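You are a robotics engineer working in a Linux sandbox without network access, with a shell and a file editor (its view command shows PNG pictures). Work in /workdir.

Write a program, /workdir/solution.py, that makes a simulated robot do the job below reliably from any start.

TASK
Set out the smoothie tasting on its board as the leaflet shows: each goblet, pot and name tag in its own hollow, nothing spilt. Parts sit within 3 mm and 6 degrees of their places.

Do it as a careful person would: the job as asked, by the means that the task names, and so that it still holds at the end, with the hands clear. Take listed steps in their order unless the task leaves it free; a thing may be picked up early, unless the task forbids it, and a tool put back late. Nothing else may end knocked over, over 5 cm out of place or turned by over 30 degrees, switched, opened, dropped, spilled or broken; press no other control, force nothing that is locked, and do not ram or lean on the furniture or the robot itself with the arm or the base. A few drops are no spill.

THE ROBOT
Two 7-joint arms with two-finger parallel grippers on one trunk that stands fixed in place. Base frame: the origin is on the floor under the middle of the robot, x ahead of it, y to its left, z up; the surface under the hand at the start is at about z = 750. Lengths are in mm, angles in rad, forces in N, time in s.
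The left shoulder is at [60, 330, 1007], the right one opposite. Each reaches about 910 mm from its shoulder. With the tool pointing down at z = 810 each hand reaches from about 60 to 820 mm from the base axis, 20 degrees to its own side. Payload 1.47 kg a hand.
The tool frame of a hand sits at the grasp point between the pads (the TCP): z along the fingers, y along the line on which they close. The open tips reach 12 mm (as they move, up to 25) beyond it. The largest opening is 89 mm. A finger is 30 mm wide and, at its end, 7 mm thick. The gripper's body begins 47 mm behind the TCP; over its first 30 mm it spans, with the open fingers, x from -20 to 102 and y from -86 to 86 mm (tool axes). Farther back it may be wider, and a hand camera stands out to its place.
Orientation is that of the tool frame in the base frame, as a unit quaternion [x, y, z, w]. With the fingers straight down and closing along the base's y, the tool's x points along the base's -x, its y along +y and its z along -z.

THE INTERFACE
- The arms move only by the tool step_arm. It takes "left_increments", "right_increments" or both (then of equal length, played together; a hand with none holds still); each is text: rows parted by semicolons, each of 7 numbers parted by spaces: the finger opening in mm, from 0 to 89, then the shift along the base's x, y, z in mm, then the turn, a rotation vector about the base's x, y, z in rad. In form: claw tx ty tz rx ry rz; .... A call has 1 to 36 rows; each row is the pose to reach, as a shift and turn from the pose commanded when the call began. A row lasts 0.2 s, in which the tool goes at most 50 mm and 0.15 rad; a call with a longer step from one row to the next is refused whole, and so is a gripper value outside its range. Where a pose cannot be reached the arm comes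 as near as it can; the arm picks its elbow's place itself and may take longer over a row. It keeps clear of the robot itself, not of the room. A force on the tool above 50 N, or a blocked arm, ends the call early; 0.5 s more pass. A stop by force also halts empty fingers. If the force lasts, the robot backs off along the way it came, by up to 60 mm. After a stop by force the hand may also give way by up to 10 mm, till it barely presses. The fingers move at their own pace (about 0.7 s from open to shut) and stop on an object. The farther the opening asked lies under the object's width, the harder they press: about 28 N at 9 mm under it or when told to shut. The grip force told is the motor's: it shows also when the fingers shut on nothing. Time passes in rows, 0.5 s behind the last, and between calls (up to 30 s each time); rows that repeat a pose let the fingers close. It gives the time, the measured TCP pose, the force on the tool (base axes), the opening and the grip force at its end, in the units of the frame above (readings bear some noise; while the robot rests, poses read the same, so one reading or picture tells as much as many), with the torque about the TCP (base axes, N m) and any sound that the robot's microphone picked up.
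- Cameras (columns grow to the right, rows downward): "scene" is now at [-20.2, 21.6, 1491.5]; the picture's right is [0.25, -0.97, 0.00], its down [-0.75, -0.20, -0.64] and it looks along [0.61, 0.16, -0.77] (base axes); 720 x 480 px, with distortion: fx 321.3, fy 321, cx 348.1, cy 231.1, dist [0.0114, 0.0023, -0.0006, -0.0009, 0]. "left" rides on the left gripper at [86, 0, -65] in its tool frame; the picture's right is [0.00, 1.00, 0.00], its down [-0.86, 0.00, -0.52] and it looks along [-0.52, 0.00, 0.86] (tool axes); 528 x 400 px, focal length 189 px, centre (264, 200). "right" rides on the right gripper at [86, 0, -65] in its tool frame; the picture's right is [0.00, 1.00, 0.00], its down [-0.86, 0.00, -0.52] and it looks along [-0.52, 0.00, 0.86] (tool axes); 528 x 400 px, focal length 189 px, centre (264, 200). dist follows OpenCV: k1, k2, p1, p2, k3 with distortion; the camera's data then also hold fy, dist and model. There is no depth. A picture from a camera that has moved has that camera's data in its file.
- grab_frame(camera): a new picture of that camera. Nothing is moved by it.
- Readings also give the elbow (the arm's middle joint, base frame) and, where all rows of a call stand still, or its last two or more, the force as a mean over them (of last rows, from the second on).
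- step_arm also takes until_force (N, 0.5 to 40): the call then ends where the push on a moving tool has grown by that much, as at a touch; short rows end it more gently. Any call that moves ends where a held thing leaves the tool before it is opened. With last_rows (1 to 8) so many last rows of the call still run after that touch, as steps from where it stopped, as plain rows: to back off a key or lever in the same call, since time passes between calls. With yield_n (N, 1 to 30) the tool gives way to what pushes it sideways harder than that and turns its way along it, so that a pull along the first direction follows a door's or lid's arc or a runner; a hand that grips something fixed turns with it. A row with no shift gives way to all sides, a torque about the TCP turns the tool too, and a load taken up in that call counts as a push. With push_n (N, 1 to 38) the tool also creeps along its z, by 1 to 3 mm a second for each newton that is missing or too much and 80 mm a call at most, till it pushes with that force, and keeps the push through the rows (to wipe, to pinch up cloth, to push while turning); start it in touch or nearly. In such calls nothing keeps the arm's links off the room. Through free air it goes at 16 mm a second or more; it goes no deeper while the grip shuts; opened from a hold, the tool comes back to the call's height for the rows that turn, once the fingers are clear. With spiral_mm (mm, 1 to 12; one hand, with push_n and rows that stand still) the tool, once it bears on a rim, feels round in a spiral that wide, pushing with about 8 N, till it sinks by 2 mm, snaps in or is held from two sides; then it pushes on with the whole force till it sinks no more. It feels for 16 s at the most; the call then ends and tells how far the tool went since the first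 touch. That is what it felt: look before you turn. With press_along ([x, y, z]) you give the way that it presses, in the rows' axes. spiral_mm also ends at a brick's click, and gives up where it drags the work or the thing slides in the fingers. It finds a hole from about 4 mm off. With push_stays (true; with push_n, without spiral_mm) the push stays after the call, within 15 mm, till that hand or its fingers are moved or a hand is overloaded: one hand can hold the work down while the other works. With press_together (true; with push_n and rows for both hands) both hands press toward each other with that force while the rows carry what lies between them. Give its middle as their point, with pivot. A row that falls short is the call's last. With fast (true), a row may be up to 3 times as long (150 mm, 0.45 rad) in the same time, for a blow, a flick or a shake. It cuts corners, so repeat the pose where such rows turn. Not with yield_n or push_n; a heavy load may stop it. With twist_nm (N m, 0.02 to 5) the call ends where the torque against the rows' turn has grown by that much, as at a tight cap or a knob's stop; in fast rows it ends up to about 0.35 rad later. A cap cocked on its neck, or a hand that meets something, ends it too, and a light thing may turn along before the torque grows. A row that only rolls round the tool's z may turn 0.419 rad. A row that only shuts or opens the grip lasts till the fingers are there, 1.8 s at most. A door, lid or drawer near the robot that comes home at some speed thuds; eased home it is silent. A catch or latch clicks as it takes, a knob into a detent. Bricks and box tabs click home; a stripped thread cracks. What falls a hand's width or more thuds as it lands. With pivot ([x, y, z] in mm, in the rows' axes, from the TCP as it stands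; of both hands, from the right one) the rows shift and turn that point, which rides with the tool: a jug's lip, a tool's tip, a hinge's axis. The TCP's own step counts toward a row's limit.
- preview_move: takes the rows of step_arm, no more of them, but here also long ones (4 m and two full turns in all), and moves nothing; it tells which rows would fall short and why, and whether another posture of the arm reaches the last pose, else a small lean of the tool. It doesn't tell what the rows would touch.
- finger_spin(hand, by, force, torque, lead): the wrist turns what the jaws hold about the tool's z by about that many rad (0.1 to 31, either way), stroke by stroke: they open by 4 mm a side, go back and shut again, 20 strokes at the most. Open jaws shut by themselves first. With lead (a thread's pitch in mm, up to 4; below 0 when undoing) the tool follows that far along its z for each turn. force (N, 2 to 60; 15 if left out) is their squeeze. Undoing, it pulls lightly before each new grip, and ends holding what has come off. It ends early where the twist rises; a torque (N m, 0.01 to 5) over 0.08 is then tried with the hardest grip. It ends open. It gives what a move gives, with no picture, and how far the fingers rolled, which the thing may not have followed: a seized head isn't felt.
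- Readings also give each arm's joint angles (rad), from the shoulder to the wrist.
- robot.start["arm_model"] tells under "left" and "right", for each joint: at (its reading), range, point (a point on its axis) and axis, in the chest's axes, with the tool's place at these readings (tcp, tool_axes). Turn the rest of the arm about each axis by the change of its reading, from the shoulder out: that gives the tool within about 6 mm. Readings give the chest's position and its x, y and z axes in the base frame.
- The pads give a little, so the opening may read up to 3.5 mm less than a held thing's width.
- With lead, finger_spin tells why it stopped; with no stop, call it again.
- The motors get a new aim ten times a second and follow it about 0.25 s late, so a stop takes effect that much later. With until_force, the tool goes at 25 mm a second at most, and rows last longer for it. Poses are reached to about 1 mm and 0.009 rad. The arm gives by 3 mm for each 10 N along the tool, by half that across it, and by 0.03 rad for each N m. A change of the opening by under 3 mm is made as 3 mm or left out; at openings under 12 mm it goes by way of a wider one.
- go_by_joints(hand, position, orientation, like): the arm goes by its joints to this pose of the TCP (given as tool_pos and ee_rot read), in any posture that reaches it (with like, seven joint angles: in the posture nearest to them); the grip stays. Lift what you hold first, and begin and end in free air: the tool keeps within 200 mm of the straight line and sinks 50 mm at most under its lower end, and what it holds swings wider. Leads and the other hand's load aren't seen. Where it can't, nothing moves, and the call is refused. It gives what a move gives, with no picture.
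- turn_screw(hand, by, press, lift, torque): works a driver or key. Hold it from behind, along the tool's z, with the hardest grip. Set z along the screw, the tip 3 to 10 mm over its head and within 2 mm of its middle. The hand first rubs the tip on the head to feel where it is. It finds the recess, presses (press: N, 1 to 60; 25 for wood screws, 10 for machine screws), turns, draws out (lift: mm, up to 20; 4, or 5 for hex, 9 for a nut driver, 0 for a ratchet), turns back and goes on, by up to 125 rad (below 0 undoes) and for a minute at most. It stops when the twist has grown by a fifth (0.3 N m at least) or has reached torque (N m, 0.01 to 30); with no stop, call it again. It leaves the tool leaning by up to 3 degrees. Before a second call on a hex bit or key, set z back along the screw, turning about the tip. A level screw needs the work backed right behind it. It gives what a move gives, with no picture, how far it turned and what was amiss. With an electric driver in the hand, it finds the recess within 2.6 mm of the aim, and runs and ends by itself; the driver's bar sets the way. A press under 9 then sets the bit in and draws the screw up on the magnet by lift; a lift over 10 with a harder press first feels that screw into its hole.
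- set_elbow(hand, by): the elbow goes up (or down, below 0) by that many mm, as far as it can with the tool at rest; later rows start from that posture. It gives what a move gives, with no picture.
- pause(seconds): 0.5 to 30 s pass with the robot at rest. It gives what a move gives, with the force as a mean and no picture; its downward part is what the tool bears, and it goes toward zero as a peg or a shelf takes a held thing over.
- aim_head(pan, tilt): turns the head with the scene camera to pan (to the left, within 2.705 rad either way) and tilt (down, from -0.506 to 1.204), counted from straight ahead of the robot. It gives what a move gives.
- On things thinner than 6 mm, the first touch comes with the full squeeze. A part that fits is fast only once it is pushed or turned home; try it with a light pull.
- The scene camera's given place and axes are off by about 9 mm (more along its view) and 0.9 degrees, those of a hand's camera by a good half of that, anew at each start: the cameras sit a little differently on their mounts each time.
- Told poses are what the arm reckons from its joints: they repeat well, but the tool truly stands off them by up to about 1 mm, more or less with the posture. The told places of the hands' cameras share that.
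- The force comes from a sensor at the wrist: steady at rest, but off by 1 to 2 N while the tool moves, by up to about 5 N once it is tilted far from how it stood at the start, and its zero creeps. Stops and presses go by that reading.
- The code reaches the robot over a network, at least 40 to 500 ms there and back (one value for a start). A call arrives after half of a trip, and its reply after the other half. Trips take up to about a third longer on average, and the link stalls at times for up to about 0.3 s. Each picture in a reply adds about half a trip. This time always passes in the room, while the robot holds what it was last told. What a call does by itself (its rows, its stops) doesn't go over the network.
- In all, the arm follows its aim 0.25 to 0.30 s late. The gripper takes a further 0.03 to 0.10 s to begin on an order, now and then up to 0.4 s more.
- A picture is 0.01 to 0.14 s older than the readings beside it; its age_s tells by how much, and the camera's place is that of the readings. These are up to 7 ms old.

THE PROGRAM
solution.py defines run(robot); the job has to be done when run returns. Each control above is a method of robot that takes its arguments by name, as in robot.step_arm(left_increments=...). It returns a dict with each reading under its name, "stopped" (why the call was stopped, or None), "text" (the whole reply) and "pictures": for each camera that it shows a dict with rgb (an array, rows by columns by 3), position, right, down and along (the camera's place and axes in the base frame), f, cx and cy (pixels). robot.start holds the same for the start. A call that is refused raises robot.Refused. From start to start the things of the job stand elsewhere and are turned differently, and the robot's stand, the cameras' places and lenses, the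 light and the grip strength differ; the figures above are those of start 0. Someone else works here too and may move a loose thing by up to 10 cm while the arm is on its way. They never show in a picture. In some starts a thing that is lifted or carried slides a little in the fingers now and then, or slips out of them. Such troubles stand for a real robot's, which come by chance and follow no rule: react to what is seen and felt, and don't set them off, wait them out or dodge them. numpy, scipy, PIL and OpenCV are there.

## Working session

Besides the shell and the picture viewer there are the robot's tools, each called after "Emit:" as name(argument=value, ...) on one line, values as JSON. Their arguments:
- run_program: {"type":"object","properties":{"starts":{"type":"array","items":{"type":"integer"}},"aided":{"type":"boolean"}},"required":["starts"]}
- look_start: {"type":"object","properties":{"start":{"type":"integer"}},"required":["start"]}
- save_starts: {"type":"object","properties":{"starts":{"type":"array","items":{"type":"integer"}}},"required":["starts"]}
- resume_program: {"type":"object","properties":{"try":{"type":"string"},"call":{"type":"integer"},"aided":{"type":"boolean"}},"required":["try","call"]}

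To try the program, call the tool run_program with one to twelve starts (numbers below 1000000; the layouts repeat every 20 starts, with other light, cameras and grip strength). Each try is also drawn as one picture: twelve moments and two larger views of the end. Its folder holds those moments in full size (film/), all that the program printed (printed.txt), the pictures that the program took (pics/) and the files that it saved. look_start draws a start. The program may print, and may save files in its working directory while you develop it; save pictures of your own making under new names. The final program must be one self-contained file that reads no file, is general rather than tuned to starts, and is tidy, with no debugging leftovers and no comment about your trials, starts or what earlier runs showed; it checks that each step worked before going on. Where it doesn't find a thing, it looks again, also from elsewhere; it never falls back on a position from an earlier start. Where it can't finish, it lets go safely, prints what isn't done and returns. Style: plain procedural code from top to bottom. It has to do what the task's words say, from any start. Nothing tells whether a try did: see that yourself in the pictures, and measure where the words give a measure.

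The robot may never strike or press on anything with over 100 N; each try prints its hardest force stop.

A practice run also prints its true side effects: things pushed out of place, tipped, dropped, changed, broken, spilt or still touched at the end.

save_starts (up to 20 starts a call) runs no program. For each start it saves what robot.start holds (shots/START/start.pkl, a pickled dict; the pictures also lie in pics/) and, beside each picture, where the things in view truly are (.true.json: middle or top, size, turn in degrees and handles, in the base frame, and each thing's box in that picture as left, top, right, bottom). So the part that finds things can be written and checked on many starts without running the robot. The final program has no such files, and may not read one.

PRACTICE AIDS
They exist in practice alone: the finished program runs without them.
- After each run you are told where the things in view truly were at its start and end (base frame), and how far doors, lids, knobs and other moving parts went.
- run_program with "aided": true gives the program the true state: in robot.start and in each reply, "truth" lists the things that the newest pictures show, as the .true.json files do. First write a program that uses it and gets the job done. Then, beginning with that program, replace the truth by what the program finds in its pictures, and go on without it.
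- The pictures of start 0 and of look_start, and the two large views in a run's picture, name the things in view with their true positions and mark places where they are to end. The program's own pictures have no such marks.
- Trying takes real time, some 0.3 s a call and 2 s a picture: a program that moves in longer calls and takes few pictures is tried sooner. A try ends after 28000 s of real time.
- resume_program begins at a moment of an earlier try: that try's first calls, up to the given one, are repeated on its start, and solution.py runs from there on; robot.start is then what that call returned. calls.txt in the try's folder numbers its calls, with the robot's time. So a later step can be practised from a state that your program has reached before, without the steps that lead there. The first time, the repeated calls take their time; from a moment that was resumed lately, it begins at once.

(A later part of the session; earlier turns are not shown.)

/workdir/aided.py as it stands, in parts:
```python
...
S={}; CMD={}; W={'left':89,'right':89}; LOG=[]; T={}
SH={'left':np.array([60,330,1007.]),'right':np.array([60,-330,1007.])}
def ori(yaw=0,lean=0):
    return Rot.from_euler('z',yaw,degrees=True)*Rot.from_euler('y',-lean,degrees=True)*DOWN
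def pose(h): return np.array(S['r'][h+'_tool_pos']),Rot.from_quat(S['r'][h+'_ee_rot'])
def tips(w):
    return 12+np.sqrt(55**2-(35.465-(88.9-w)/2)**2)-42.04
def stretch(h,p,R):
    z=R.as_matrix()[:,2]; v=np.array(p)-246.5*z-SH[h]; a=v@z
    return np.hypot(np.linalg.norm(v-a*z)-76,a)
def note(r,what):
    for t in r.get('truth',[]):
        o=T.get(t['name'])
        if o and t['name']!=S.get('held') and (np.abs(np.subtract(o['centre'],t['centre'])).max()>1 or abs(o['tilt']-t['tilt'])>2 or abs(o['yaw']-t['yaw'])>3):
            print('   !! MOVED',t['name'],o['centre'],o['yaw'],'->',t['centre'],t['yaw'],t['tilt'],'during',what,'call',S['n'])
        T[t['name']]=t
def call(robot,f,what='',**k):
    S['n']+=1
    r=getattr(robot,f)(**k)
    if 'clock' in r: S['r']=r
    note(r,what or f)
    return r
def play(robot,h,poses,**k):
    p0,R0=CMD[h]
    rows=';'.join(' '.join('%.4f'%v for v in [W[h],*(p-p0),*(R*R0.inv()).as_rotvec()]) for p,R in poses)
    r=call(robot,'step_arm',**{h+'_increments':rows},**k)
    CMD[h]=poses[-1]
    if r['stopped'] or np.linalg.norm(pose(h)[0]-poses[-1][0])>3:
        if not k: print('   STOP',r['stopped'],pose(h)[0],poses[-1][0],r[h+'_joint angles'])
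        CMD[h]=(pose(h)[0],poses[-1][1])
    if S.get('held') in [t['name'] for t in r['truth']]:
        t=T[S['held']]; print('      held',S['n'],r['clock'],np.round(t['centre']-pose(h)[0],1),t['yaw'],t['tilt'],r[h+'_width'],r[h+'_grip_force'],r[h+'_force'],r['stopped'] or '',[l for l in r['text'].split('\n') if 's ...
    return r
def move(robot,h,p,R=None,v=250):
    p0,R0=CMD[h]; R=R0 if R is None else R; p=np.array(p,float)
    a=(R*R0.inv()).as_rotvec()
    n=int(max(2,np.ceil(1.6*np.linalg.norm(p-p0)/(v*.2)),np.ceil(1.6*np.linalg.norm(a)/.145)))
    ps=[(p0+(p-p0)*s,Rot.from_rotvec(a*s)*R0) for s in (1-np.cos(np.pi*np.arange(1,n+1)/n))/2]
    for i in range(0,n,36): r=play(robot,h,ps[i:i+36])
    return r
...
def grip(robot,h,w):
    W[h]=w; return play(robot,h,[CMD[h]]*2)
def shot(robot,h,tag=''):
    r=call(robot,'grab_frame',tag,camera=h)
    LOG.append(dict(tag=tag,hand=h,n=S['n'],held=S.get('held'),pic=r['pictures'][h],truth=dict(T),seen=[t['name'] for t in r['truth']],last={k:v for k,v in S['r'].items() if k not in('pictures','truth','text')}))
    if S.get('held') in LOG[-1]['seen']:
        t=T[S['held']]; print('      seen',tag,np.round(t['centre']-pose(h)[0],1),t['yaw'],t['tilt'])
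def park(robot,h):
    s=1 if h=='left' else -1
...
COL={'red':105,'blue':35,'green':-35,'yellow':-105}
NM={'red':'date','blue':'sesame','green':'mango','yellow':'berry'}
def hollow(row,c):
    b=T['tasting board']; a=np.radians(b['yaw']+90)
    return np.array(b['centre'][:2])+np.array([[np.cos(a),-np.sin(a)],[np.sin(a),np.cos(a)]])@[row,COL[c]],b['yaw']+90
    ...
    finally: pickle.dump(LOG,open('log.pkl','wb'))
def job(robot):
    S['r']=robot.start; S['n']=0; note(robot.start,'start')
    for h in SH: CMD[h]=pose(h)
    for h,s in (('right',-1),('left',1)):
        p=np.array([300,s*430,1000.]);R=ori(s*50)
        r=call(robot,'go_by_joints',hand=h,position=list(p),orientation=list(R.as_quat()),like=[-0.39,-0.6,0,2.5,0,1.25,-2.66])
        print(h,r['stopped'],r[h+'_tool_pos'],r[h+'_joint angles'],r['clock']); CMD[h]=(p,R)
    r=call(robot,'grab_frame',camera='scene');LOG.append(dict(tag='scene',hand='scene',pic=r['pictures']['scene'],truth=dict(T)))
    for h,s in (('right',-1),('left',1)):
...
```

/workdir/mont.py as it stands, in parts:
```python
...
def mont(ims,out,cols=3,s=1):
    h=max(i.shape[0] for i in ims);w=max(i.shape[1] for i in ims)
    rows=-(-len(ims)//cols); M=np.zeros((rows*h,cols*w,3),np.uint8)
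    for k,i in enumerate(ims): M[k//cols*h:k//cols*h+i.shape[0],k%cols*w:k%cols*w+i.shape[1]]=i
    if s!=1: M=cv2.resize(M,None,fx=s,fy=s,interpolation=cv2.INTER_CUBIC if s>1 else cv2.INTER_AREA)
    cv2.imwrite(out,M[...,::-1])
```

View /workdir/pics/a.png

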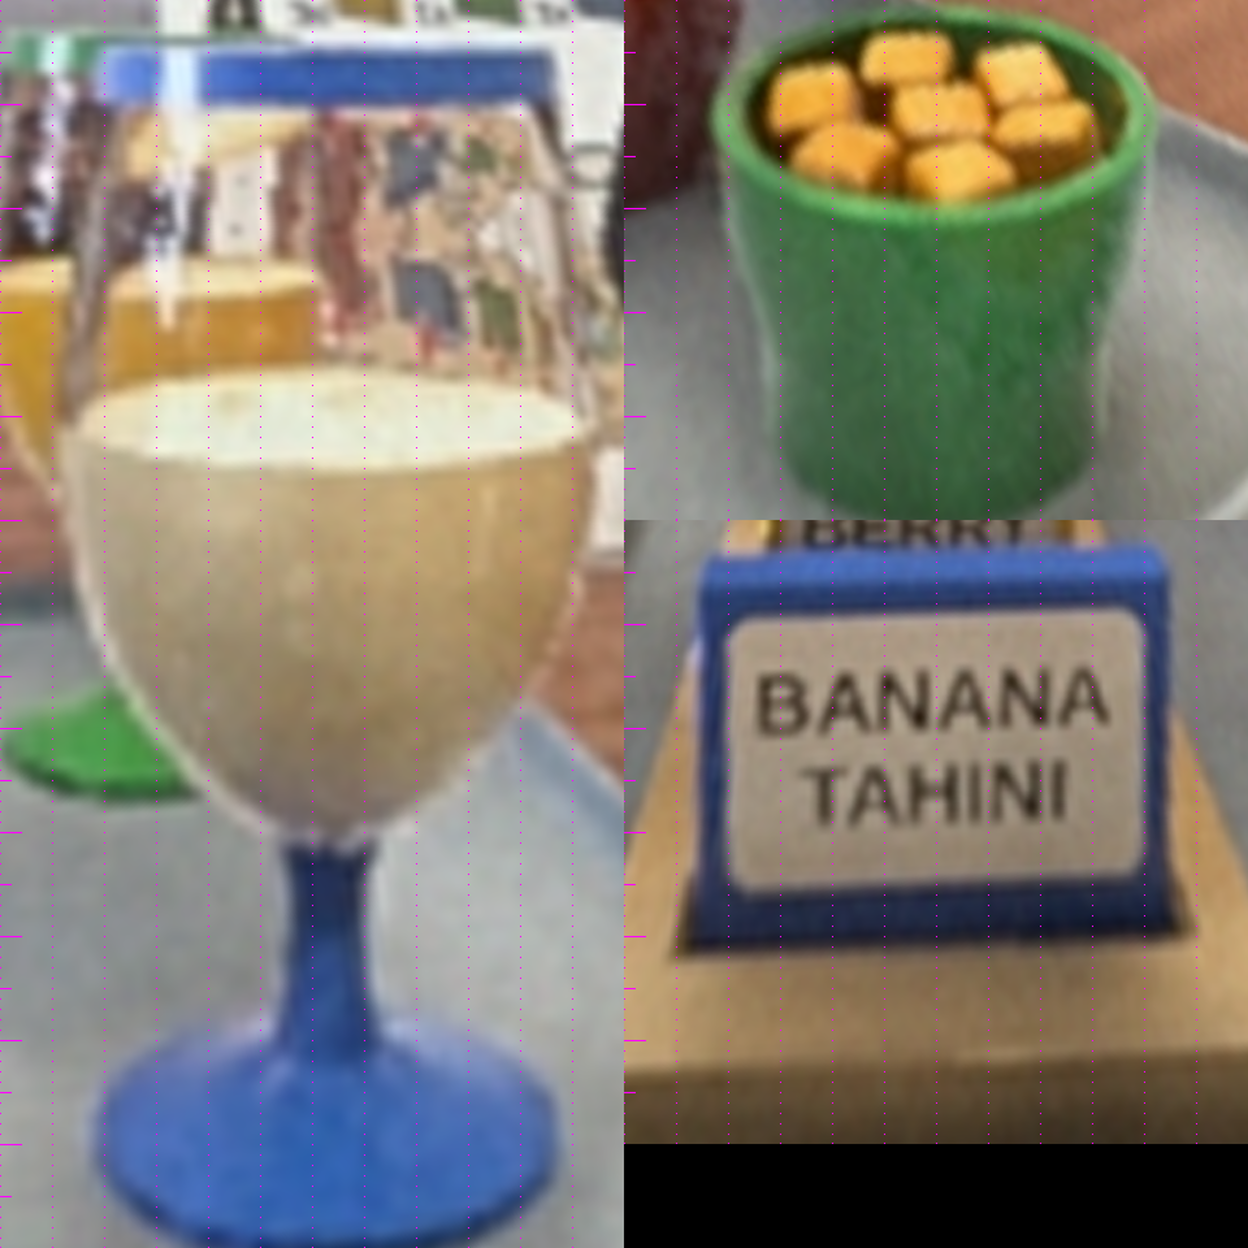

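```bash
cd /workdir; python3 - <<'E'
s=open('aided.py').read()
s=s[:s.index('def job(robot):')]
s=s.replace("""        t=T[S['held']]; print('      held',S['n'],r['clock'],np.round(t['centre']-pose(h)[0],1),t['yaw'],t['tilt'],r[h+'_width'],r[h+'_grip_force'],r[h+'_force'],r['stopped'] or '',[l for l in r['text'].split('\\n') if 'sound' in l or 'hear' in l])""",
"""        t=T[S['held']]; rel=np.r_[t['centre']-pose(h)[0],t['tilt']]
        if S.get('rel') is not None and np.abs(rel-S['rel']).max()>1.9: print('   !! SLID',S['n'],r['clock'],np.round(S['rel'],1),'->',np.round(rel,1),t['yaw'],r[h+'_width'],r[h+'_grip_force'],r[h+'_force'],(r['stopped'] or '')[:70],[l for l in r['text'].split('\\n') if 'sound' in l or 'hear' in l])
        S['rel']=rel""")
s=s.replace("""    if S.get('held') in LOG[-1]['seen']:
        t=T[S['held']]; print('      seen',tag,np.round(t['centre']-pose(h)[0],1),t['yaw'],t['tilt'])
""","")
s+='''
def path(robot,h,pts,R=None,v=250):
    p0,R0=CMD[h]; R=R0 if R is None else R
    P=np.array([p0]+list(pts),float); d=np.r_[0,np.cumsum(np.linalg.norm(np.diff(P,axis=0),axis=1)+1e-6)]
    a=(R*R0.inv()).as_rotvec()
    n=int(max(2,np.ceil(1.6*d[-1]/(v*.2)),np.ceil(1.6*np.linalg.norm(a)/.145)))
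    ps=[(np.array([np.interp(s*d[-1],d,P[:,k]) for k in range(3)]),Rot.from_rotvec(a*s)*R0) for s in (1-np.cos(np.pi*np.arange(1,n+1)/n))/2]
    for i in range(0,n,36):
        r=play(robot,h,ps[i:i+36])
        if r['stopped']: break
    return r
def job(robot):
    t0=time.time()
    S['r']=robot.start; S['n']=0; note(robot.start,'start')
    for h in SH: CMD[h]=pose(h)
    for h,s in (('right',-1),('left',1)):
        p=np.array([300,s*430,1000.]);R=ori(s*50)
        r=call(robot,'go_by_joints',hand=h,position=list(p),orientation=list(R.as_quat()),like=[-0.22,-0.78,-0.13,2.58,-0.1,1.33,-2.56])
        CMD[h]=(p,R)
    r=call(robot,'grab_frame',camera='scene');LOG.append(dict(tag='scene',hand='scene',pic=r['pictures']['scene'],truth=dict(T)))
    for h,s in (('right',-1),('left',1)):
        b=np.array(T['tasting board']['centre'][:2])
        y0=min(b[1],60) if h=='right' else b[1]
        move(robot,h,[b[0]-10,y0,920],ori(s*90)); shot(robot,h,'cal')
        move(robot,h,[b[0]-30,y0,900],ori(0,-15)); shot(robot,h,'cal')
        move(robot,h,[b[0]+20,y0,860],ori(0,10)); shot(robot,h,'cal')
        if h=='right':
            g=np.array(T['date pot']['centre'][:2]); path(robot,h,[[b[0]+20,y0,900],[g[0],g[1]+45,930]],ori(0)); shot(robot,h,'survey')
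            path(robot,h,[[300,s*430,1000]],ori(s*50))
    path(robot,'left',[[b[0]+120,b[1],920]],ori(0,15)); shot(robot,'left','leaflet')
    g=np.array(T['blue-stemmed goblet']['centre'][:2]); path(robot,'left',[[g[0]+50,g[1]+30,960]],ori(90)); shot(robot,'left','survey')
    cur='left'
    for kind,row,wd,height,above in (('goblet',50,51,105,-27),('pot',-16,42,30,5),('tag',-64,46,44,0)):
        for c in COL:
          name={'goblet':c+'-stemmed goblet','pot':NM[c]+' pot','tag':NM[c]+' name tag'}[kind]
          for attempt in range(3):
            tg,byaw=hollow(row,c); src=np.array(T[name]['centre'][:2])
            if T[name]['tilt']>12: print('   NOT UPRIGHT',T[name]); break
            h,yaw,lean='left',90,0
            if kind!='goblet':
                yaw=0 if kind=='pot' else T[name]['yaw']+90
                opts=[(l+(3 if hh=='left' else 0)+max(0,max(stretch(hh,[*q,z],ori(0,l)) for q in (tg,src) for z in (800,860))-632)*5,hh,l) for hh in SH for l in (0,5,10,15,20)]
                _,h,lean=min(opts)
            if h!=cur:
                s=1 if cur=='left' else -1
                path(robot,cur,[[*CMD[cur][0][:2],920],[300,s*430,1000]],ori(s*50)); cur=h
            R=ori(yaw,lean); ax=R.as_matrix()[:,2]
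            W[h]=wd+20
            for k in range(3):
                t=T[name]; src=np.array(t['centre'][:2]); top=t['foot_top_z'][1]
                z=top+tips(W[h])+22
                path(robot,h,([[*CMD[h][0][:2],max(CMD[h][0][2],910)],[*src,910]] if k==0 else [])+[[*src,z]],R); shot(robot,h,'pre '+name)
                if np.linalg.norm(T[name]['centre'][:2]-src)<2: break
            g=np.array([*src,top+above]); 
            if kind!='goblet': g=np.array([*src,top-6])-ax*(6+above)
            move(robot,h,g,v=150)
            S['held']=name; S['rel']=None
            r=grip(robot,h,0); msg='%s %s lean %d t=%.0f call %d w %.1f F %.1f'%(name,h,lean,r['clock'],S['n'],r[h+'_width'],r[h+'_grip_force'])
            off=g-[*src,t['foot_top_z'][0]]
            carry={'goblet':880,'pot':820,'tag':820}[kind]
            tg,byaw=hollow(row,c)
            pts=[[*src,carry]]+([[min(src[0],tg[0]),src[1],carry]] if kind!='goblet' else [])+[[*tg,carry],[*tg,785]]
            r=path(robot,h,[pts[0]+off],v=180)
            if not r['stopped']: r=path(robot,h,[p+off for p in pts[1:]],ori((90 if kind=='goblet' else 0)+byaw,lean),v=200)
            shot(robot,h,'over '+name)
            if r['stopped'] or S['r'][h+'_width']<wd-7:
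                print('   LOST',msg,pose(h)[0],T[name]); S['held']=None; grip(robot,h,89); path(robot,h,[[*CMD[h][0][:2],960]]); shot(robot,h,'lost '+name); call(robot,'grab_frame',camera='scene'); print(T[name]); continue
            tg,byaw=hollow(row,c)
            d=tg-T[name]['centre'][:2]
            if np.abs(d).max()>1.2: move(robot,h,CMD[h][0]+[*d,0]); shot(robot,h,'over '+name)
            p=CMD[h][0]
            r=play(robot,h,[(p-[0,0,z],CMD[h][1]) for z in np.arange(3,40,3)],until_force=3)
            msg+=' down %.1f %s'%(pose(h)[0][2]-off[2],T[name]['foot_top_z'][0])
            if T[name]['foot_top_z'][0]>768: shot(robot,h,'stuck '+name)
            S['held']=None; S['rel']=None; T.pop(name)
            grip(robot,h,wd+10)
            t=T[name]
            move(robot,h,CMD[h][0]+[0,0,t['foot_top_z'][1]+45-CMD[h][0][2]],v=200); shot(robot,h,'post '+name)
            print(msg,'placed',np.round(T[name]['centre'][:2]-tg,1),T[name]['foot_top_z'][0],T[name]['tilt'],T[name]['yaw'])
            break
    s=1 if cur=='left' else -1
    path(robot,cur,[[*CMD[cur][0][:2],950]]); shot(robot,cur,'end')
    path(robot,cur,[[300,s*430,1000]],ori(s*50))
    print('real',time.time()-t0)
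'''
open('aided2.py','w').write(s)
E
cp aided2.py solution.py
```

```text
(no output)
```

Emit:
run_program(starts=[16,1,14,8], aided=true)

```text
start 16: the program ran to its end; ended at 285 s after 164 calls; force stops 0; side effects: none; picture: runs/006_start16/film.png
truly, at the start (base frame, mm): tasting board middle [546.0, 219.0, 761.0], turned -90.0 degrees; red-stemmed goblet middle [714.0, 544.0, 806.0], turned -90.0 degrees; date pot middle [624.0, -109.0, 769.0], turned -90.0 degrees; date name tag middle [720.0, -16.0, 776.0], turned -90.0 degrees; blue-stemmed goblet middle [599.0, 454.0, 806.0], turned -90.0 degrees; sesame pot middle [752.0, -109.0, 769.0], turned -90.0 degrees; sesame name tag middle [558.0, -16.0, 776.0], turned -90.0 degrees; green-stemmed goblet middle [714.0, 454.0, 806.0], turned -90.0 degrees; mango pot middle [560.0, -109.0, 769.0], turned -90.0 degrees; mango name tag middle [666.0, -16.0, 776.0], turned -90.0 degrees; yellow-stemmed goblet middle [599.0, 544.0, 806.0], turned -90.0 degrees; berry pot middle [688.0, -109.0, 769.0], turned -90.0 degrees; berry name tag middle [612.0, -16.0, 776.0], turned -90.0 degrees; goblet tray middle [656.0, 499.0, 756.0], turned -90.0 degrees
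truly, at the end (base frame, mm): tasting board middle [546.0, 219.0, 761.0], turned -90.0 degrees; red-stemmed goblet middle [596.0, 324.0, 815.0], turned -90.0 degrees; date pot middle [530.0, 324.0, 778.0], turned -90.0 degrees; date name tag middle [481.0, 325.0, 785.0], turned -90.0 degrees; blue-stemmed goblet middle [597.0, 254.0, 815.0], turned -90.0 degrees; sesame pot middle [530.0, 255.0, 778.0], turned -88.0 degrees; sesame name tag middle [482.0, 254.0, 785.0], turned -90.0 degrees; green-stemmed goblet middle [596.0, 184.0, 815.0], turned -90.0 degrees; mango pot middle [529.0, 184.0, 778.0], turned -91.0 degrees; mango name tag middle [483.0, 184.0, 785.0], turned -90.0 degrees; yellow-stemmed goblet middle [596.0, 114.0, 815.0], turned -90.0 degrees; berry pot middle [530.0, 114.0, 778.0], turned -91.0 degrees; berry name tag middle [482.0, 114.0, 785.0], turned -90.0 degrees; goblet tray middle [656.0, 499.0, 756.0], turned -90.0 degrees
red-stemmed goblet left lean 0 t=48 call 26 w 50.7 F 23.1 down 763.3 763.0 placed [0. 0.] 763.0 0 -90.0
blue-stemmed goblet left lean 0 t=64 call 37 w 50.7 F 22.8 down 763.1 763.0 placed [1. 0.] 763.0 0 -90.0
green-stemmed goblet left lean 0 t=82 call 50 w 50.7 F 22.8 down 762.9 763.0 placed [0. 0.] 763.0 0 -90.0
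yellow-stemmed goblet left lean 0 t=100 call 61 w 50.7 F 23.1 down 763.3 763.0 placed [0. 0.] 763.0 0 -90.0
date pot left lean 5 t=120 call 72 w 41.6 F 22.6 down 763.6 763.0 placed [0. 0.] 763.0 0 -90.0
   !! MOVED sesame pot [752.0, -109.0, 769.0] -90.0 -> [738.0, -82.0, 769.0] -89.0 0 during step_arm call 81
   !! MOVED date name tag [720.0, -16.0, 776.0] -90.0 -> [721.0, -24.0, 776.0] -92.0 1 during step_arm call 86
   !! MOVED sesame name tag [558.0, -16.0, 776.0] -90.0 -> [560.0, -20.0, 776.0] -91.0 0 during step_arm call 86
   !! MOVED mango pot [560.0, -109.0, 769.0] -90.0 -> [561.0, -115.0, 769.0] -91.0 0 during step_arm call 86
   !! MOVED mango name tag [666.0, -16.0, 776.0] -90.0 -> [668.0, -23.0, 776.0] -91.0 0 during step_arm call 86
   !! MOVED berry pot [688.0, -109.0, 769.0] -90.0 -> [688.0, -119.0, 769.0] -91.0 0 during step_arm call 86
   !! MOVED berry name tag [612.0, -16.0, 776.0] -90.0 -> [614.0, -22.0, 776.0] -91.0 0 during step_arm call 86
   !! MOVED garnish tray [656.0, -61.0, 757.0] -90.0 -> [657.0, -67.0, 757.0] -91.0 0 during step_arm call 86
   STOP None [734.6 -80.2 792.2] [734.23777842 -82.         788.33661883] [-0.023, 0.955, 0.572, 1.363, -0.881, 0.724, -2.269]
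   STOP None [733.8 -84.2 850.3] [734.23777842 -82.         854.33661883] [-0.051, 0.862, 0.623, 1.363, -0.815, 0.82, -2.327]
sesame pot right lean 20 t=145 call 86 w 41.6 F 22.7 down 767.0 763.0 placed [0. 1.] 763.0 0 -88.0
mango pot right lean 0 t=165 call 97 w 41.6 F 23.0 down 763.1 763.0 placed [-1.  0.] 763.0 0 -91.0
berry pot right lean 0 t=182 call 108 w 41.6 F 22.7 down 762.6 763.0 placed [0. 0.] 763.0 0 -91.0
date name tag left lean 15 t=207 call 120 w 46.0 F 22.9 down 762.9 763.0 placed [-1.  1.] 763.0 0 -90.0
sesame name tag left lean 0 t=229 call 131 w 46.0 F 22.9 down 763.2 763.0 placed [0. 0.] 763.0 0 -90.0
mango name tag right lean 0 t=251 call 143 w 46.0 F 22.4 down 763.0 763.0 placed [1. 0.] 763.0 0 -90.0
berry name tag right lean 0 t=268 call 154 w 46.0 F 22.9 down 762.7 763.0 placed [0. 0.] 763.0 0 -90.0
real 223.52672958374023

start 1: the program ran to its end; ended at 338 s after 191 calls; force stops 0; side effects: none; picture: runs/006_start1/film.png
truly, at the start (base frame, mm): tasting board middle [388.0, 17.0, 761.0], turned -88.0 degrees; red-stemmed goblet middle [564.0, 344.0, 806.0], turned -90.0 degrees; date pot middle [474.0, -309.0, 769.0], turned -90.0 degrees; date name tag middle [570.0, -216.0, 776.0], turned -90.0 degrees; blue-stemmed goblet middle [449.0, 254.0, 806.0], turned -90.0 degrees; sesame pot middle [602.0, -309.0, 769.0], turned -90.0 degrees; sesame name tag middle [408.0, -216.0, 776.0], turned -90.0 degrees; green-stemmed goblet middle [564.0, 254.0, 806.0], turned -90.0 degrees; mango pot middle [410.0, -309.0, 769.0], turned -90.0 degrees; mango name tag middle [516.0, -216.0, 776.0], turned -90.0 degrees; yellow-stemmed goblet middle [449.0, 344.0, 806.0], turned -90.0 degrees; berry pot middle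 [538.0, -309.0, 769.0], turned -90.0 degrees; berry name tag middle [462.0, -216.0, 776.0], turned -90.0 degrees; smoothie tasting leaflet middle [756.0, 19.0, 883.0], turned -90.0 degrees; garnish tray middle [506.0, -261.0, 757.0], turned -90.0 degrees; goblet tray middle [506.0, 299.0, 756.0], turned -90.0 degrees
truly, at the end (base frame, mm): tasting board middle [388.0, 17.0, 761.0], turned -88.0 degrees; red-stemmed goblet middle [434.0, 124.0, 815.0], turned -88.0 degrees; date pot middle [369.0, 121.0, 778.0], turned -88.0 degrees; date name tag middle [320.0, 119.0, 785.0], turned -89.0 degrees; blue-stemmed goblet middle [436.0, 54.0, 815.0], turned -88.0 degrees; sesame pot middle [371.0, 51.0, 778.0], turned -87.0 degrees; sesame name tag middle [323.0, 50.0, 785.0], turned -88.0 degrees; green-stemmed goblet middle [439.0, -16.0, 815.0], turned -88.0 degrees; mango pot middle [373.0, -18.0, 778.0], turned -88.0 degrees; mango name tag middle [325.0, -20.0, 785.0], turned -89.0 degrees; yellow-stemmed goblet middle [443.0, -86.0, 815.0], turned -84.0 degrees; berry pot middle [375.0, -88.0, 778.0], turned -78.0 degrees; berry name tag middle [328.0, -90.0, 785.0], turned -88.0 degrees; goblet tray middle [506.0, 299.0, 756.0], turned -90.0 degrees; garnish tray middle [506.0, -262.0, 757.0], turned -90.0 degrees
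59.0]}
{'name': 'red-stemmed goblet', 'centre': [558.0, 343.0, 806.0], 'size': [51.0, 51.0, 105.0], 'yaw': -90.0, 'tilt': 0, 'foot_top_z': [754.0, 859.0]}
red-stemmed goblet left lean 0 t=64 call 36 w 50.8 F 27.7 down 763.3 763.0 placed [-0.3  0.3] 763.0 0 -88.0
blue-stemmed goblet left lean 0 t=82 call 47 w 50.8 F 27.8 down 763.3 763.0 placed [-0.7  0.3] 763.0 0 -88.0
green-stemmed goblet left lean 0 t=101 call 58 w 50.8 F 28.0 down 762.7 763.0 placed [-0.2  0.2] 763.0 0 -88.0
yellow-stemmed goblet left lean 0 t=121 call 69 w 50.8 F 27.7 down 764.4 763.0 placed [1.4 0.2] 763.0 0 -84.0
date pot right lean 0 t=148 call 83 w 41.6 F 27.9 down 762.6 763.0 placed [ 0.7 -0.4] 763.0 0 -88.0
   STOP None [ 589.5 -284.7  910.2] [ 602.         -309.          826.36178345] [-2.971, -0.257, 3.053, 1.888, 0.017, 0.993, -3.065]
   STOP None [ 597.3 -299.5  824.2] [ 602. -309.  789.] [-2.998, -0.401, 3.058, 1.951, 0.009, 0.784, -3.065]
   !! SLID 95 172.7 [  4.5  -9.4 -55.    0. ] -> [  0.3  -0.3 -85.7   0. ] -90.0 0.0 22.2 [0.0, -0.3, 0.3]  []
   !! SLID 96 179.6 [  0.3  -0.3 -85.7   0. ] -> [ 231.6 -360.4  -50.7    0. ] -90.0 0.0 22.5 [-0.5, 0.0, 0.1]  []
   LOST sesame pot right lean 0 t=171 call 94 w 0.0 F 22.8 [370.4  51.4 819.7] {'name': 'sesame pot', 'centre': [602.0, -309.0, 769.0], 'size': [42.0, 42.0, 30.0], 'yaw': -90.0, 'tilt': 0, 'foot_top_z': [754.0, 784.0]}
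{'name': 'sesame pot', 'centre': [602.0, -309.0, 769.0], 'size': [42.0, 42.0, 30.0], 'yaw': -90.0, 'tilt': 0, 'foot_top_z': [754.0, 784.0]}
sesame pot right lean 0 t=193 call 105 w 41.6 F 28.6 down 763.8 763.0 placed [ 0.2 -0.4] 763.0 0 -87.0
mango pot right lean 0 t=216 call 116 w 41.6 F 28.0 down 763.6 763.0 placed [-0.2  0.5] 763.0 0 -88.0
   !! SLID 131 242.6 [  0.5  -0.9 -19.6   0. ] -> [ -0.3  -0.8 -17.8   2. ] -80.0 40.9 27.3 [0.0, -0.1, 0.1]  []
berry pot right lean 0 t=237 call 129 w 41.6 F 27.9 down 762.9 764.0 placed [-0.7  0.5] 763.0 0 -78.0
date name tag right lean 0 t=256 call 140 w 46.5 F 28.1 down 772.2 772.0 placed [-0.4 -0.7] 763.0 0 -89.0
sesame name tag right lean 0 t=279 call 154 w 46.5 F 27.2 down 772.5 772.0 placed [0.2 0.3] 763.0 0 -88.0
   !! SLID 168 304.6 [  0.2  -1.2 -22.    0. ] -> [  0.7  -1.3 -24.5   2. ] -89.0 45.9 26.8 [0.2, 0.3, 0.1]  []
mango name tag right lean 0 t=299 call 166 w 46.5 F 27.7 down 765.9 763.0 placed [-0.3  0.2] 763.0 0 -89.0
berry name tag right lean 0 t=320 call 179 w 46.5 F 28.0 down 762.8 763.0 placed [0.3 0.2] 763.0 0 -88.0
real 267.01977944374084

start 14: the program ran to its end; ended at 246 s after 173 calls; force stops 0; side effects: none; picture: runs/006_start14/film.png
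truly, at the start (base frame, mm): tasting board middle [539.0, 114.0, 761.0], turned -89.0 degrees; red-stemmed goblet middle [714.0, 444.0, 806.0], turned -90.0 degrees; date pot middle [624.0, -209.0, 769.0], turned -90.0 degrees; date name tag middle [720.0, -116.0, 776.0], turned -90.0 degrees; blue-stemmed goblet middle [599.0, 354.0, 806.0], turned -90.0 degrees; sesame pot middle [752.0, -209.0, 769.0], turned -90.0 degrees; sesame name tag middle [558.0, -116.0, 776.0], turned -90.0 degrees; green-stemmed goblet middle [714.0, 354.0, 806.0], turned -90.0 degrees; mango pot middle [560.0, -209.0, 769.0], turned -90.0 degrees; mango name tag middle [666.0, -116.0, 776.0], turned -90.0 degrees; yellow-stemmed goblet middle [599.0, 444.0, 806.0], turned -90.0 degrees; berry pot middle [688.0, -209.0, 769.0], turned -90.0 degrees; berry name tag middle [612.0, -116.0, 776.0], turned -90.0 degrees; goblet tray middle [656.0, 399.0, 756.0], turned -90.0 degrees
truly, at the end (base frame, mm): tasting board middle [539.0, 114.0, 761.0], turned -89.0 degrees; red-stemmed goblet middle [587.0, 220.0, 815.0], turned -90.0 degrees; date pot middle [521.0, 219.0, 778.0], turned -89.0 degrees; date name tag middle [473.0, 217.0, 785.0], turned -89.0 degrees; blue-stemmed goblet middle [589.0, 149.0, 815.0], turned -89.0 degrees; sesame pot middle [523.0, 149.0, 778.0], turned -95.0 degrees; sesame name tag middle [475.0, 148.0, 785.0], turned -89.0 degrees; green-stemmed goblet middle [590.0, 81.0, 815.0], turned -87.0 degrees; mango pot middle [524.0, 79.0, 778.0], turned -89.0 degrees; mango name tag middle [476.0, 78.0, 785.0], turned -89.0 degrees; yellow-stemmed goblet middle [592.0, 9.0, 815.0], turned -79.0 degrees; berry pot middle [525.0, 9.0, 778.0], turned -89.0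 degrees; berry name tag middle [477.0, 8.0, 785.0], turned -89.0 degrees; goblet tray middle [656.0, 399.0, 756.0], turned -90.0 degrees
   STOP stopped in row 6 (left hand): the held thing left the tool; the commanded pose is now the measured one [714.2 443.7 957.1] [714. 444. 958.] [-0.291, 0.761, 0.222, 0.988, -0.154, 1.412, -1.677]
   !! SLID 27 41.2 [ -0.7   0.1 -25.4   0. ] -> [  -9.2   -0.7 -151.1    0. ] -91.0 0.0 7.8 [-0.9, 0.6, -0.1] stopped in row 6 (left hand): the held thing left the tool; the comman []
   LOST red-stemmed goblet left lean 0 t=39 call 26 w 50.7 F 27.6 [714.2 443.7 957.1] {'name': 'red-stemmed goblet', 'centre': [705.0, 443.0, 806.0], 'size': [51.0, 51.0, 105.0], 'yaw': -91.0, 'tilt': 0, 'foot_top_z': [754.0, 859.0]}
{'name': 'red-stemmed goblet', 'centre': [705.0, 443.0, 806.0], 'size': [51.0, 51.0, 105.0], 'yaw': -91.0, 'tilt': 0, 'foot_top_z': [754.0, 859.0]}
red-stemmed goblet left lean 0 t=48 call 36 w 50.7 F 27.4 down 762.9 763.0 placed [-0.2  0.1] 763.0 0 -90.0
blue-stemmed goblet left lean 0 t=63 call 47 w 50.7 F 28.0 down 763.3 763.0 placed [ 0.6 -0.9] 763.0 0 -89.0
   !! SLID 61 80.3 [ -0.7  -0.8 -25.8   0. ] -> [ -0.4  -1.1 -26.1   2. ] -89.0 50.7 27.8 [-0.3, 0.4, -0.9]  []
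green-stemmed goblet left lean 0 t=78 call 60 w 50.7 F 27.7 down 771.1 769.0 placed [0.4 1.1] 763.0 0 -87.0
   !! SLID 74 101.5 [ -0.6   0.4 -25.7   0. ] -> [  0.7   0.4 -26.5   4. ] -88.0 50.7 27.6 [-0.3, 0.4, -1.0]  []
yellow-stemmed goblet left lean 0 t=95 call 72 w 50.7 F 27.6 down 772.2 770.0 placed [ 1.2 -0.9] 763.0 0 -79.0
date pot right lean 10 t=116 call 85 w 41.7 F 28.0 down 764.4 764.0 placed [-0.2  0.3] 763.0 0 -89.0
sesame pot right lean 5 t=135 call 96 w 41.7 F 28.6 down 763.2 763.0 placed [0.6 0.3] 763.0 0 -95.0
mango pot right lean 0 t=152 call 107 w 41.7 F 28.1 down 762.8 763.0 placed [0.4 0.3] 763.0 0 -89.0
berry pot right lean 0 t=168 call 118 w 41.7 F 28.5 down 763.2 763.0 placed [0.2 0.3] 763.0 0 -89.0
date name tag right lean 0 t=184 call 129 w 46.0 F 27.9 down 771.0 771.0 placed [-0.2 -0.9] 763.0 0 -89.0
sesame name tag right lean 0 t=201 call 141 w 46.0 F 28.1 down 762.8 763.0 placed [0.6 0.1] 763.0 0 -89.0
   !! SLID 154 222.2 [  0.    0.1 -21.9   0. ] -> [  0.1   0.2 -27.5   0. ] -89.0 46.0 28.2 [0.2, -0.1, -0.2]  []
mango name tag right lean 0 t=217 call 152 w 46.0 F 27.8 down 769.1 763.0 placed [0.4 0.1] 763.0 0 -89.0
berry name tag right lean 0 t=232 call 163 w 46.0 F 28.2 down 762.4 763.0 placed [0.2 0.1] 763.0 0 -89.0
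real 211.69641542434692

start 8: the program ran to its end; ended at 263 s after 158 calls; force stops 0; side effects: none; picture: runs/006_start8/film.png
truly, at the start (base frame, mm): tasting board middle [546.0, 69.0, 761.0], turned -90.0 degrees; red-stemmed goblet middle [714.0, 394.0, 806.0], turned -90.0 degrees; date pot middle [624.0, -259.0, 769.0], turned -90.0 degrees; date name tag middle [720.0, -166.0, 776.0], turned -90.0 degrees; blue-stemmed goblet middle [599.0, 304.0, 806.0], turned -90.0 degrees; sesame pot middle [752.0, -259.0, 769.0], turned -90.0 degrees; sesame name tag middle [558.0, -166.0, 776.0], turned -90.0 degrees; green-stemmed goblet middle [714.0, 304.0, 806.0], turned -90.0 degrees; mango pot middle [560.0, -259.0, 769.0], turned -90.0 degrees; mango name tag middle [666.0, -166.0, 776.0], turned -90.0 degrees; yellow-stemmed goblet middle [599.0, 394.0, 806.0], turned -90.0 degrees; berry pot middle [688.0, -259.0, 769.0], turned -90.0 degrees; berry name tag middle [612.0, -166.0, 776.0], turned -90.0 degrees; garnish tray middle [656.0, -211.0, 757.0], turned -90.0 degrees; goblet tray middle [656.0, 349.0, 756.0], turned -90.0 degrees
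truly, at the end (base frame, mm): tasting board middle [546.0, 69.0, 761.0], turned -90.0 degrees; red-stemmed goblet middle [597.0, 174.0, 815.0], turned -90.0 degrees; date pot middle [530.0, 175.0, 778.0], turned -90.0 degrees; date name tag middle [482.0, 174.0, 785.0], turned -90.0 degrees; blue-stemmed goblet middle [596.0, 104.0, 815.0], turned -90.0 degrees; sesame pot middle [530.0, 104.0, 778.0], turned -90.0 degrees; sesame name tag middle [483.0, 104.0, 785.0], turned -90.0 degrees; green-stemmed goblet middle [596.0, 34.0, 815.0], turned -90.0 degrees; mango pot middle [530.0, 34.0, 778.0], turned -90.0 degrees; mango name tag middle [482.0, 34.0, 785.0], turned -90.0 degrees; yellow-stemmed goblet middle [596.0, -36.0, 815.0], turned -90.0 degrees; berry pot middle [530.0, -36.0, 778.0], turned -90.0 degrees; berry name tag middle [482.0, -36.0, 785.0], turned -90.0 degrees; goblet tray middle [656.0, 349.0, 756.0], turned -90.0 degrees
red-stemmed goblet left lean 0 t=44 call 26 w 50.7 F 25.4 down 763.3 763.0 placed [1. 0.] 763.0 0 -90.0
blue-stemmed goblet left lean 0 t=60 call 37 w 50.7 F 24.8 down 762.9 763.0 placed [0. 0.] 763.0 0 -90.0
green-stemmed goblet left lean 0 t=77 call 48 w 50.7 F 25.9 down 763.0 763.0 placed [0. 0.] 763.0 0 -90.0
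yellow-stemmed goblet left lean 0 t=95 call 59 w 50.7 F 26.2 down 762.8 763.0 placed [0. 0.] 763.0 0 -90.0
date pot right lean 0 t=120 call 71 w 41.6 F 25.8 down 763.5 763.0 placed [0. 1.] 763.0 0 -90.0
sesame pot right lean 0 t=139 call 82 w 41.6 F 25.7 down 763.1 763.0 placed [0. 0.] 763.0 0 -90.0
mango pot right lean 0 t=159 call 93 w 41.6 F 25.9 down 763.0 763.0 placed [0. 0.] 763.0 0 -90.0
berry pot right lean 0 t=176 call 104 w 41.6 F 25.5 down 763.4 763.0 placed [0. 0.] 763.0 0 -90.0
date name tag right lean 0 t=193 call 115 w 46.0 F 25.6 down 763.0 763.0 placed [0. 0.] 763.0 0 -90.0
sesame name tag right lean 0 t=213 call 126 w 46.0 F 25.9 down 762.6 763.0 placed [1. 0.] 763.0 0 -90.0
mango name tag right lean 0 t=230 call 137 w 46.0 F 26.0 down 762.6 763.0 placed [0. 0.] 763.0 0 -90.0
berry name tag right lean 0 t=248 call 148 w 46.0 F 25.7 down 763.3 763.0 placed [0. 0.] 763.0 0 -90.0
real 208.69170999526978
```

```bash
cd /workdir; ls runs
```

```text
002_start1
003_start2
004_start2
005_start2
006_start1
006_start14
006_start16
006_start8
```

```bash
cd /workdir; head -4 runs/006_start1/printed.txt | cut -c1-330; python3 -c "
import pickle;from mont import *
ims=[]
for s in (16,1,14,8):
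  L=pickle.load(open(f'runs/006_start{s}/log.pkl','rb'))
  if s==1:
    for l in L[1:]: 
      if l['hand']=='right' and l['tag'][:3]!='pos': print(l['tag'],l['last']['right_tool_pos'],l['last']['right_joint angles'])
  def im(t): 
    l=[l for l in L if l['tag'].startswith(t)][-1]
    a=l['pic']['rgb'][::-1,::-1].copy(); cv2.putText(a,str(s)+' '+l['tag'],(5,390),0,.5,(255,255,0)); return a
  ims+=[im('pre sesame pot'),im('over date name'),im('over yellow')]
mont(ims,'pics/a.png',3)
" | head -20
```

```text
   STOP stopped in row 5 (left hand): the held thing left the tool; the commanded pose is now the measured one [563.9 344.  938.2] [564. 344. 958.] [-0.499, 0.161, 0.499, 1.951, -0.093, 1.054, -1.531]
   !! SLID 27 53.8 [  0.1   0.3 -26.    0. ] -> [  -5.9   -1.  -132.2    0. ] -90.0 0.0 22.2 [0.0, -0.1, -0.3] stopped in row 5 (left hand): the held thing left the tool; the comman []
   LOST red-stemmed goblet left lean 0 t=52 call 26 w 50.8 F 27.8 [563.9 344.  938.2] {'name': 'red-stemmed goblet', 'centre': [558.0, 343.0, 806.0], 'size': [51.0, 51.0, 105.0], 'yaw': -90.0, 'tilt': 0, 'foot_top_z': [754.0, 859.0]}
{'name': 'red-stemmed goblet', 'centre': [558.0, 343.0, 806.0], 'size': [51.0, 51.0, 105.0], 'yaw': -90.0, 'tilt': 0, 'foot_top_z': [754.0, 859.0]}
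cal [377.6, 17.8, 919.9] [-0.115, 0.094, 0.963, 2.117, -0.091, 0.97, -0.675]
cal [358.5, 17.1, 900.0] [-0.274, 0.38, 1.152, 2.009, -0.161, 1.15, -2.182]
cal [408.0, 16.8, 860.5] [-0.145, 0.269, 0.995, 2.208, -0.536, 0.738, -1.929]
survey [473.5, -264.3, 929.8] [-0.511, -0.157, 0.646, 2.29, 0.117, 0.981, -3.079]
pre date pot [474.0, -308.5, 825.9] [-0.478, 0.061, 0.527, 2.433, -0.044, 0.654, -3.06]
over date pot [368.5, 121.5, 820.0] [-1.665, -0.503, 2.585, 1.901, 0.351, 0.831, -2.438]
pre sesame pot [589.5, -284.7, 910.2] [-2.971, -0.257, 3.053, 1.888, 0.017, 0.993, -3.065]
over sesame pot [370.4, 51.4, 819.7] [-1.77, -0.332, 2.649, 2.119, 0.188, 0.756, -2.393]
lost sesame pot [370.9, 51.5, 960.5] [-1.649, -0.113, 2.522, 1.946, 0.044, 1.121, -2.299]
pre sesame pot [602.1, -308.7, 826.5] [-2.997, -0.41, 3.039, 1.93, 0.005, 0.796, -3.067]
over sesame pot [371.0, 51.7, 820.4] [-1.742, -0.337, 2.62, 2.115, 0.206, 0.759, -2.409]
pre mango pot [410.4, -309.6, 826.4] [-2.042, 0.276, 2.077, 2.639, -0.438, 0.682, -2.726]
over mango pot [373.9, -18.8, 819.7] [-1.707, -0.192, 2.496, 2.318, 0.147, 0.689, -2.473]
over mango pot [372.7, -16.9, 819.7] [-1.703, -0.195, 2.496, 2.316, 0.147, 0.691, -2.471]
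pre berry pot [537.5, -309.1, 826.7] [-2.953, -0.232, 3.004, 2.196, 0.003, 0.714, -3.075]
over berry pot [375.3, -88.2, 819.8] [-1.89, -0.031, 2.557, 2.484, -0.017, 0.644, -2.478]
pre date name tag [569.7, -216.4, 839.3] [-2.386, -0.387, 2.576, 1.998, 0.239, 0.824, -3.067]
over date name tag [320.6, 119.3, 828.6] [-1.627, -0.401, 2.646, 1.99, 0.229, 0.831, -2.262]
over date name tag [320.5, 121.8, 829.3] [-1.627, -0.407, 2.646, 1.981, 0.23, 0.836, -2.26]
stuck date name tag [320.6, 121.4, 816.2] [-1.628, -0.433, 2.649, 1.988, 0.253, 0.808, -2.276]
```

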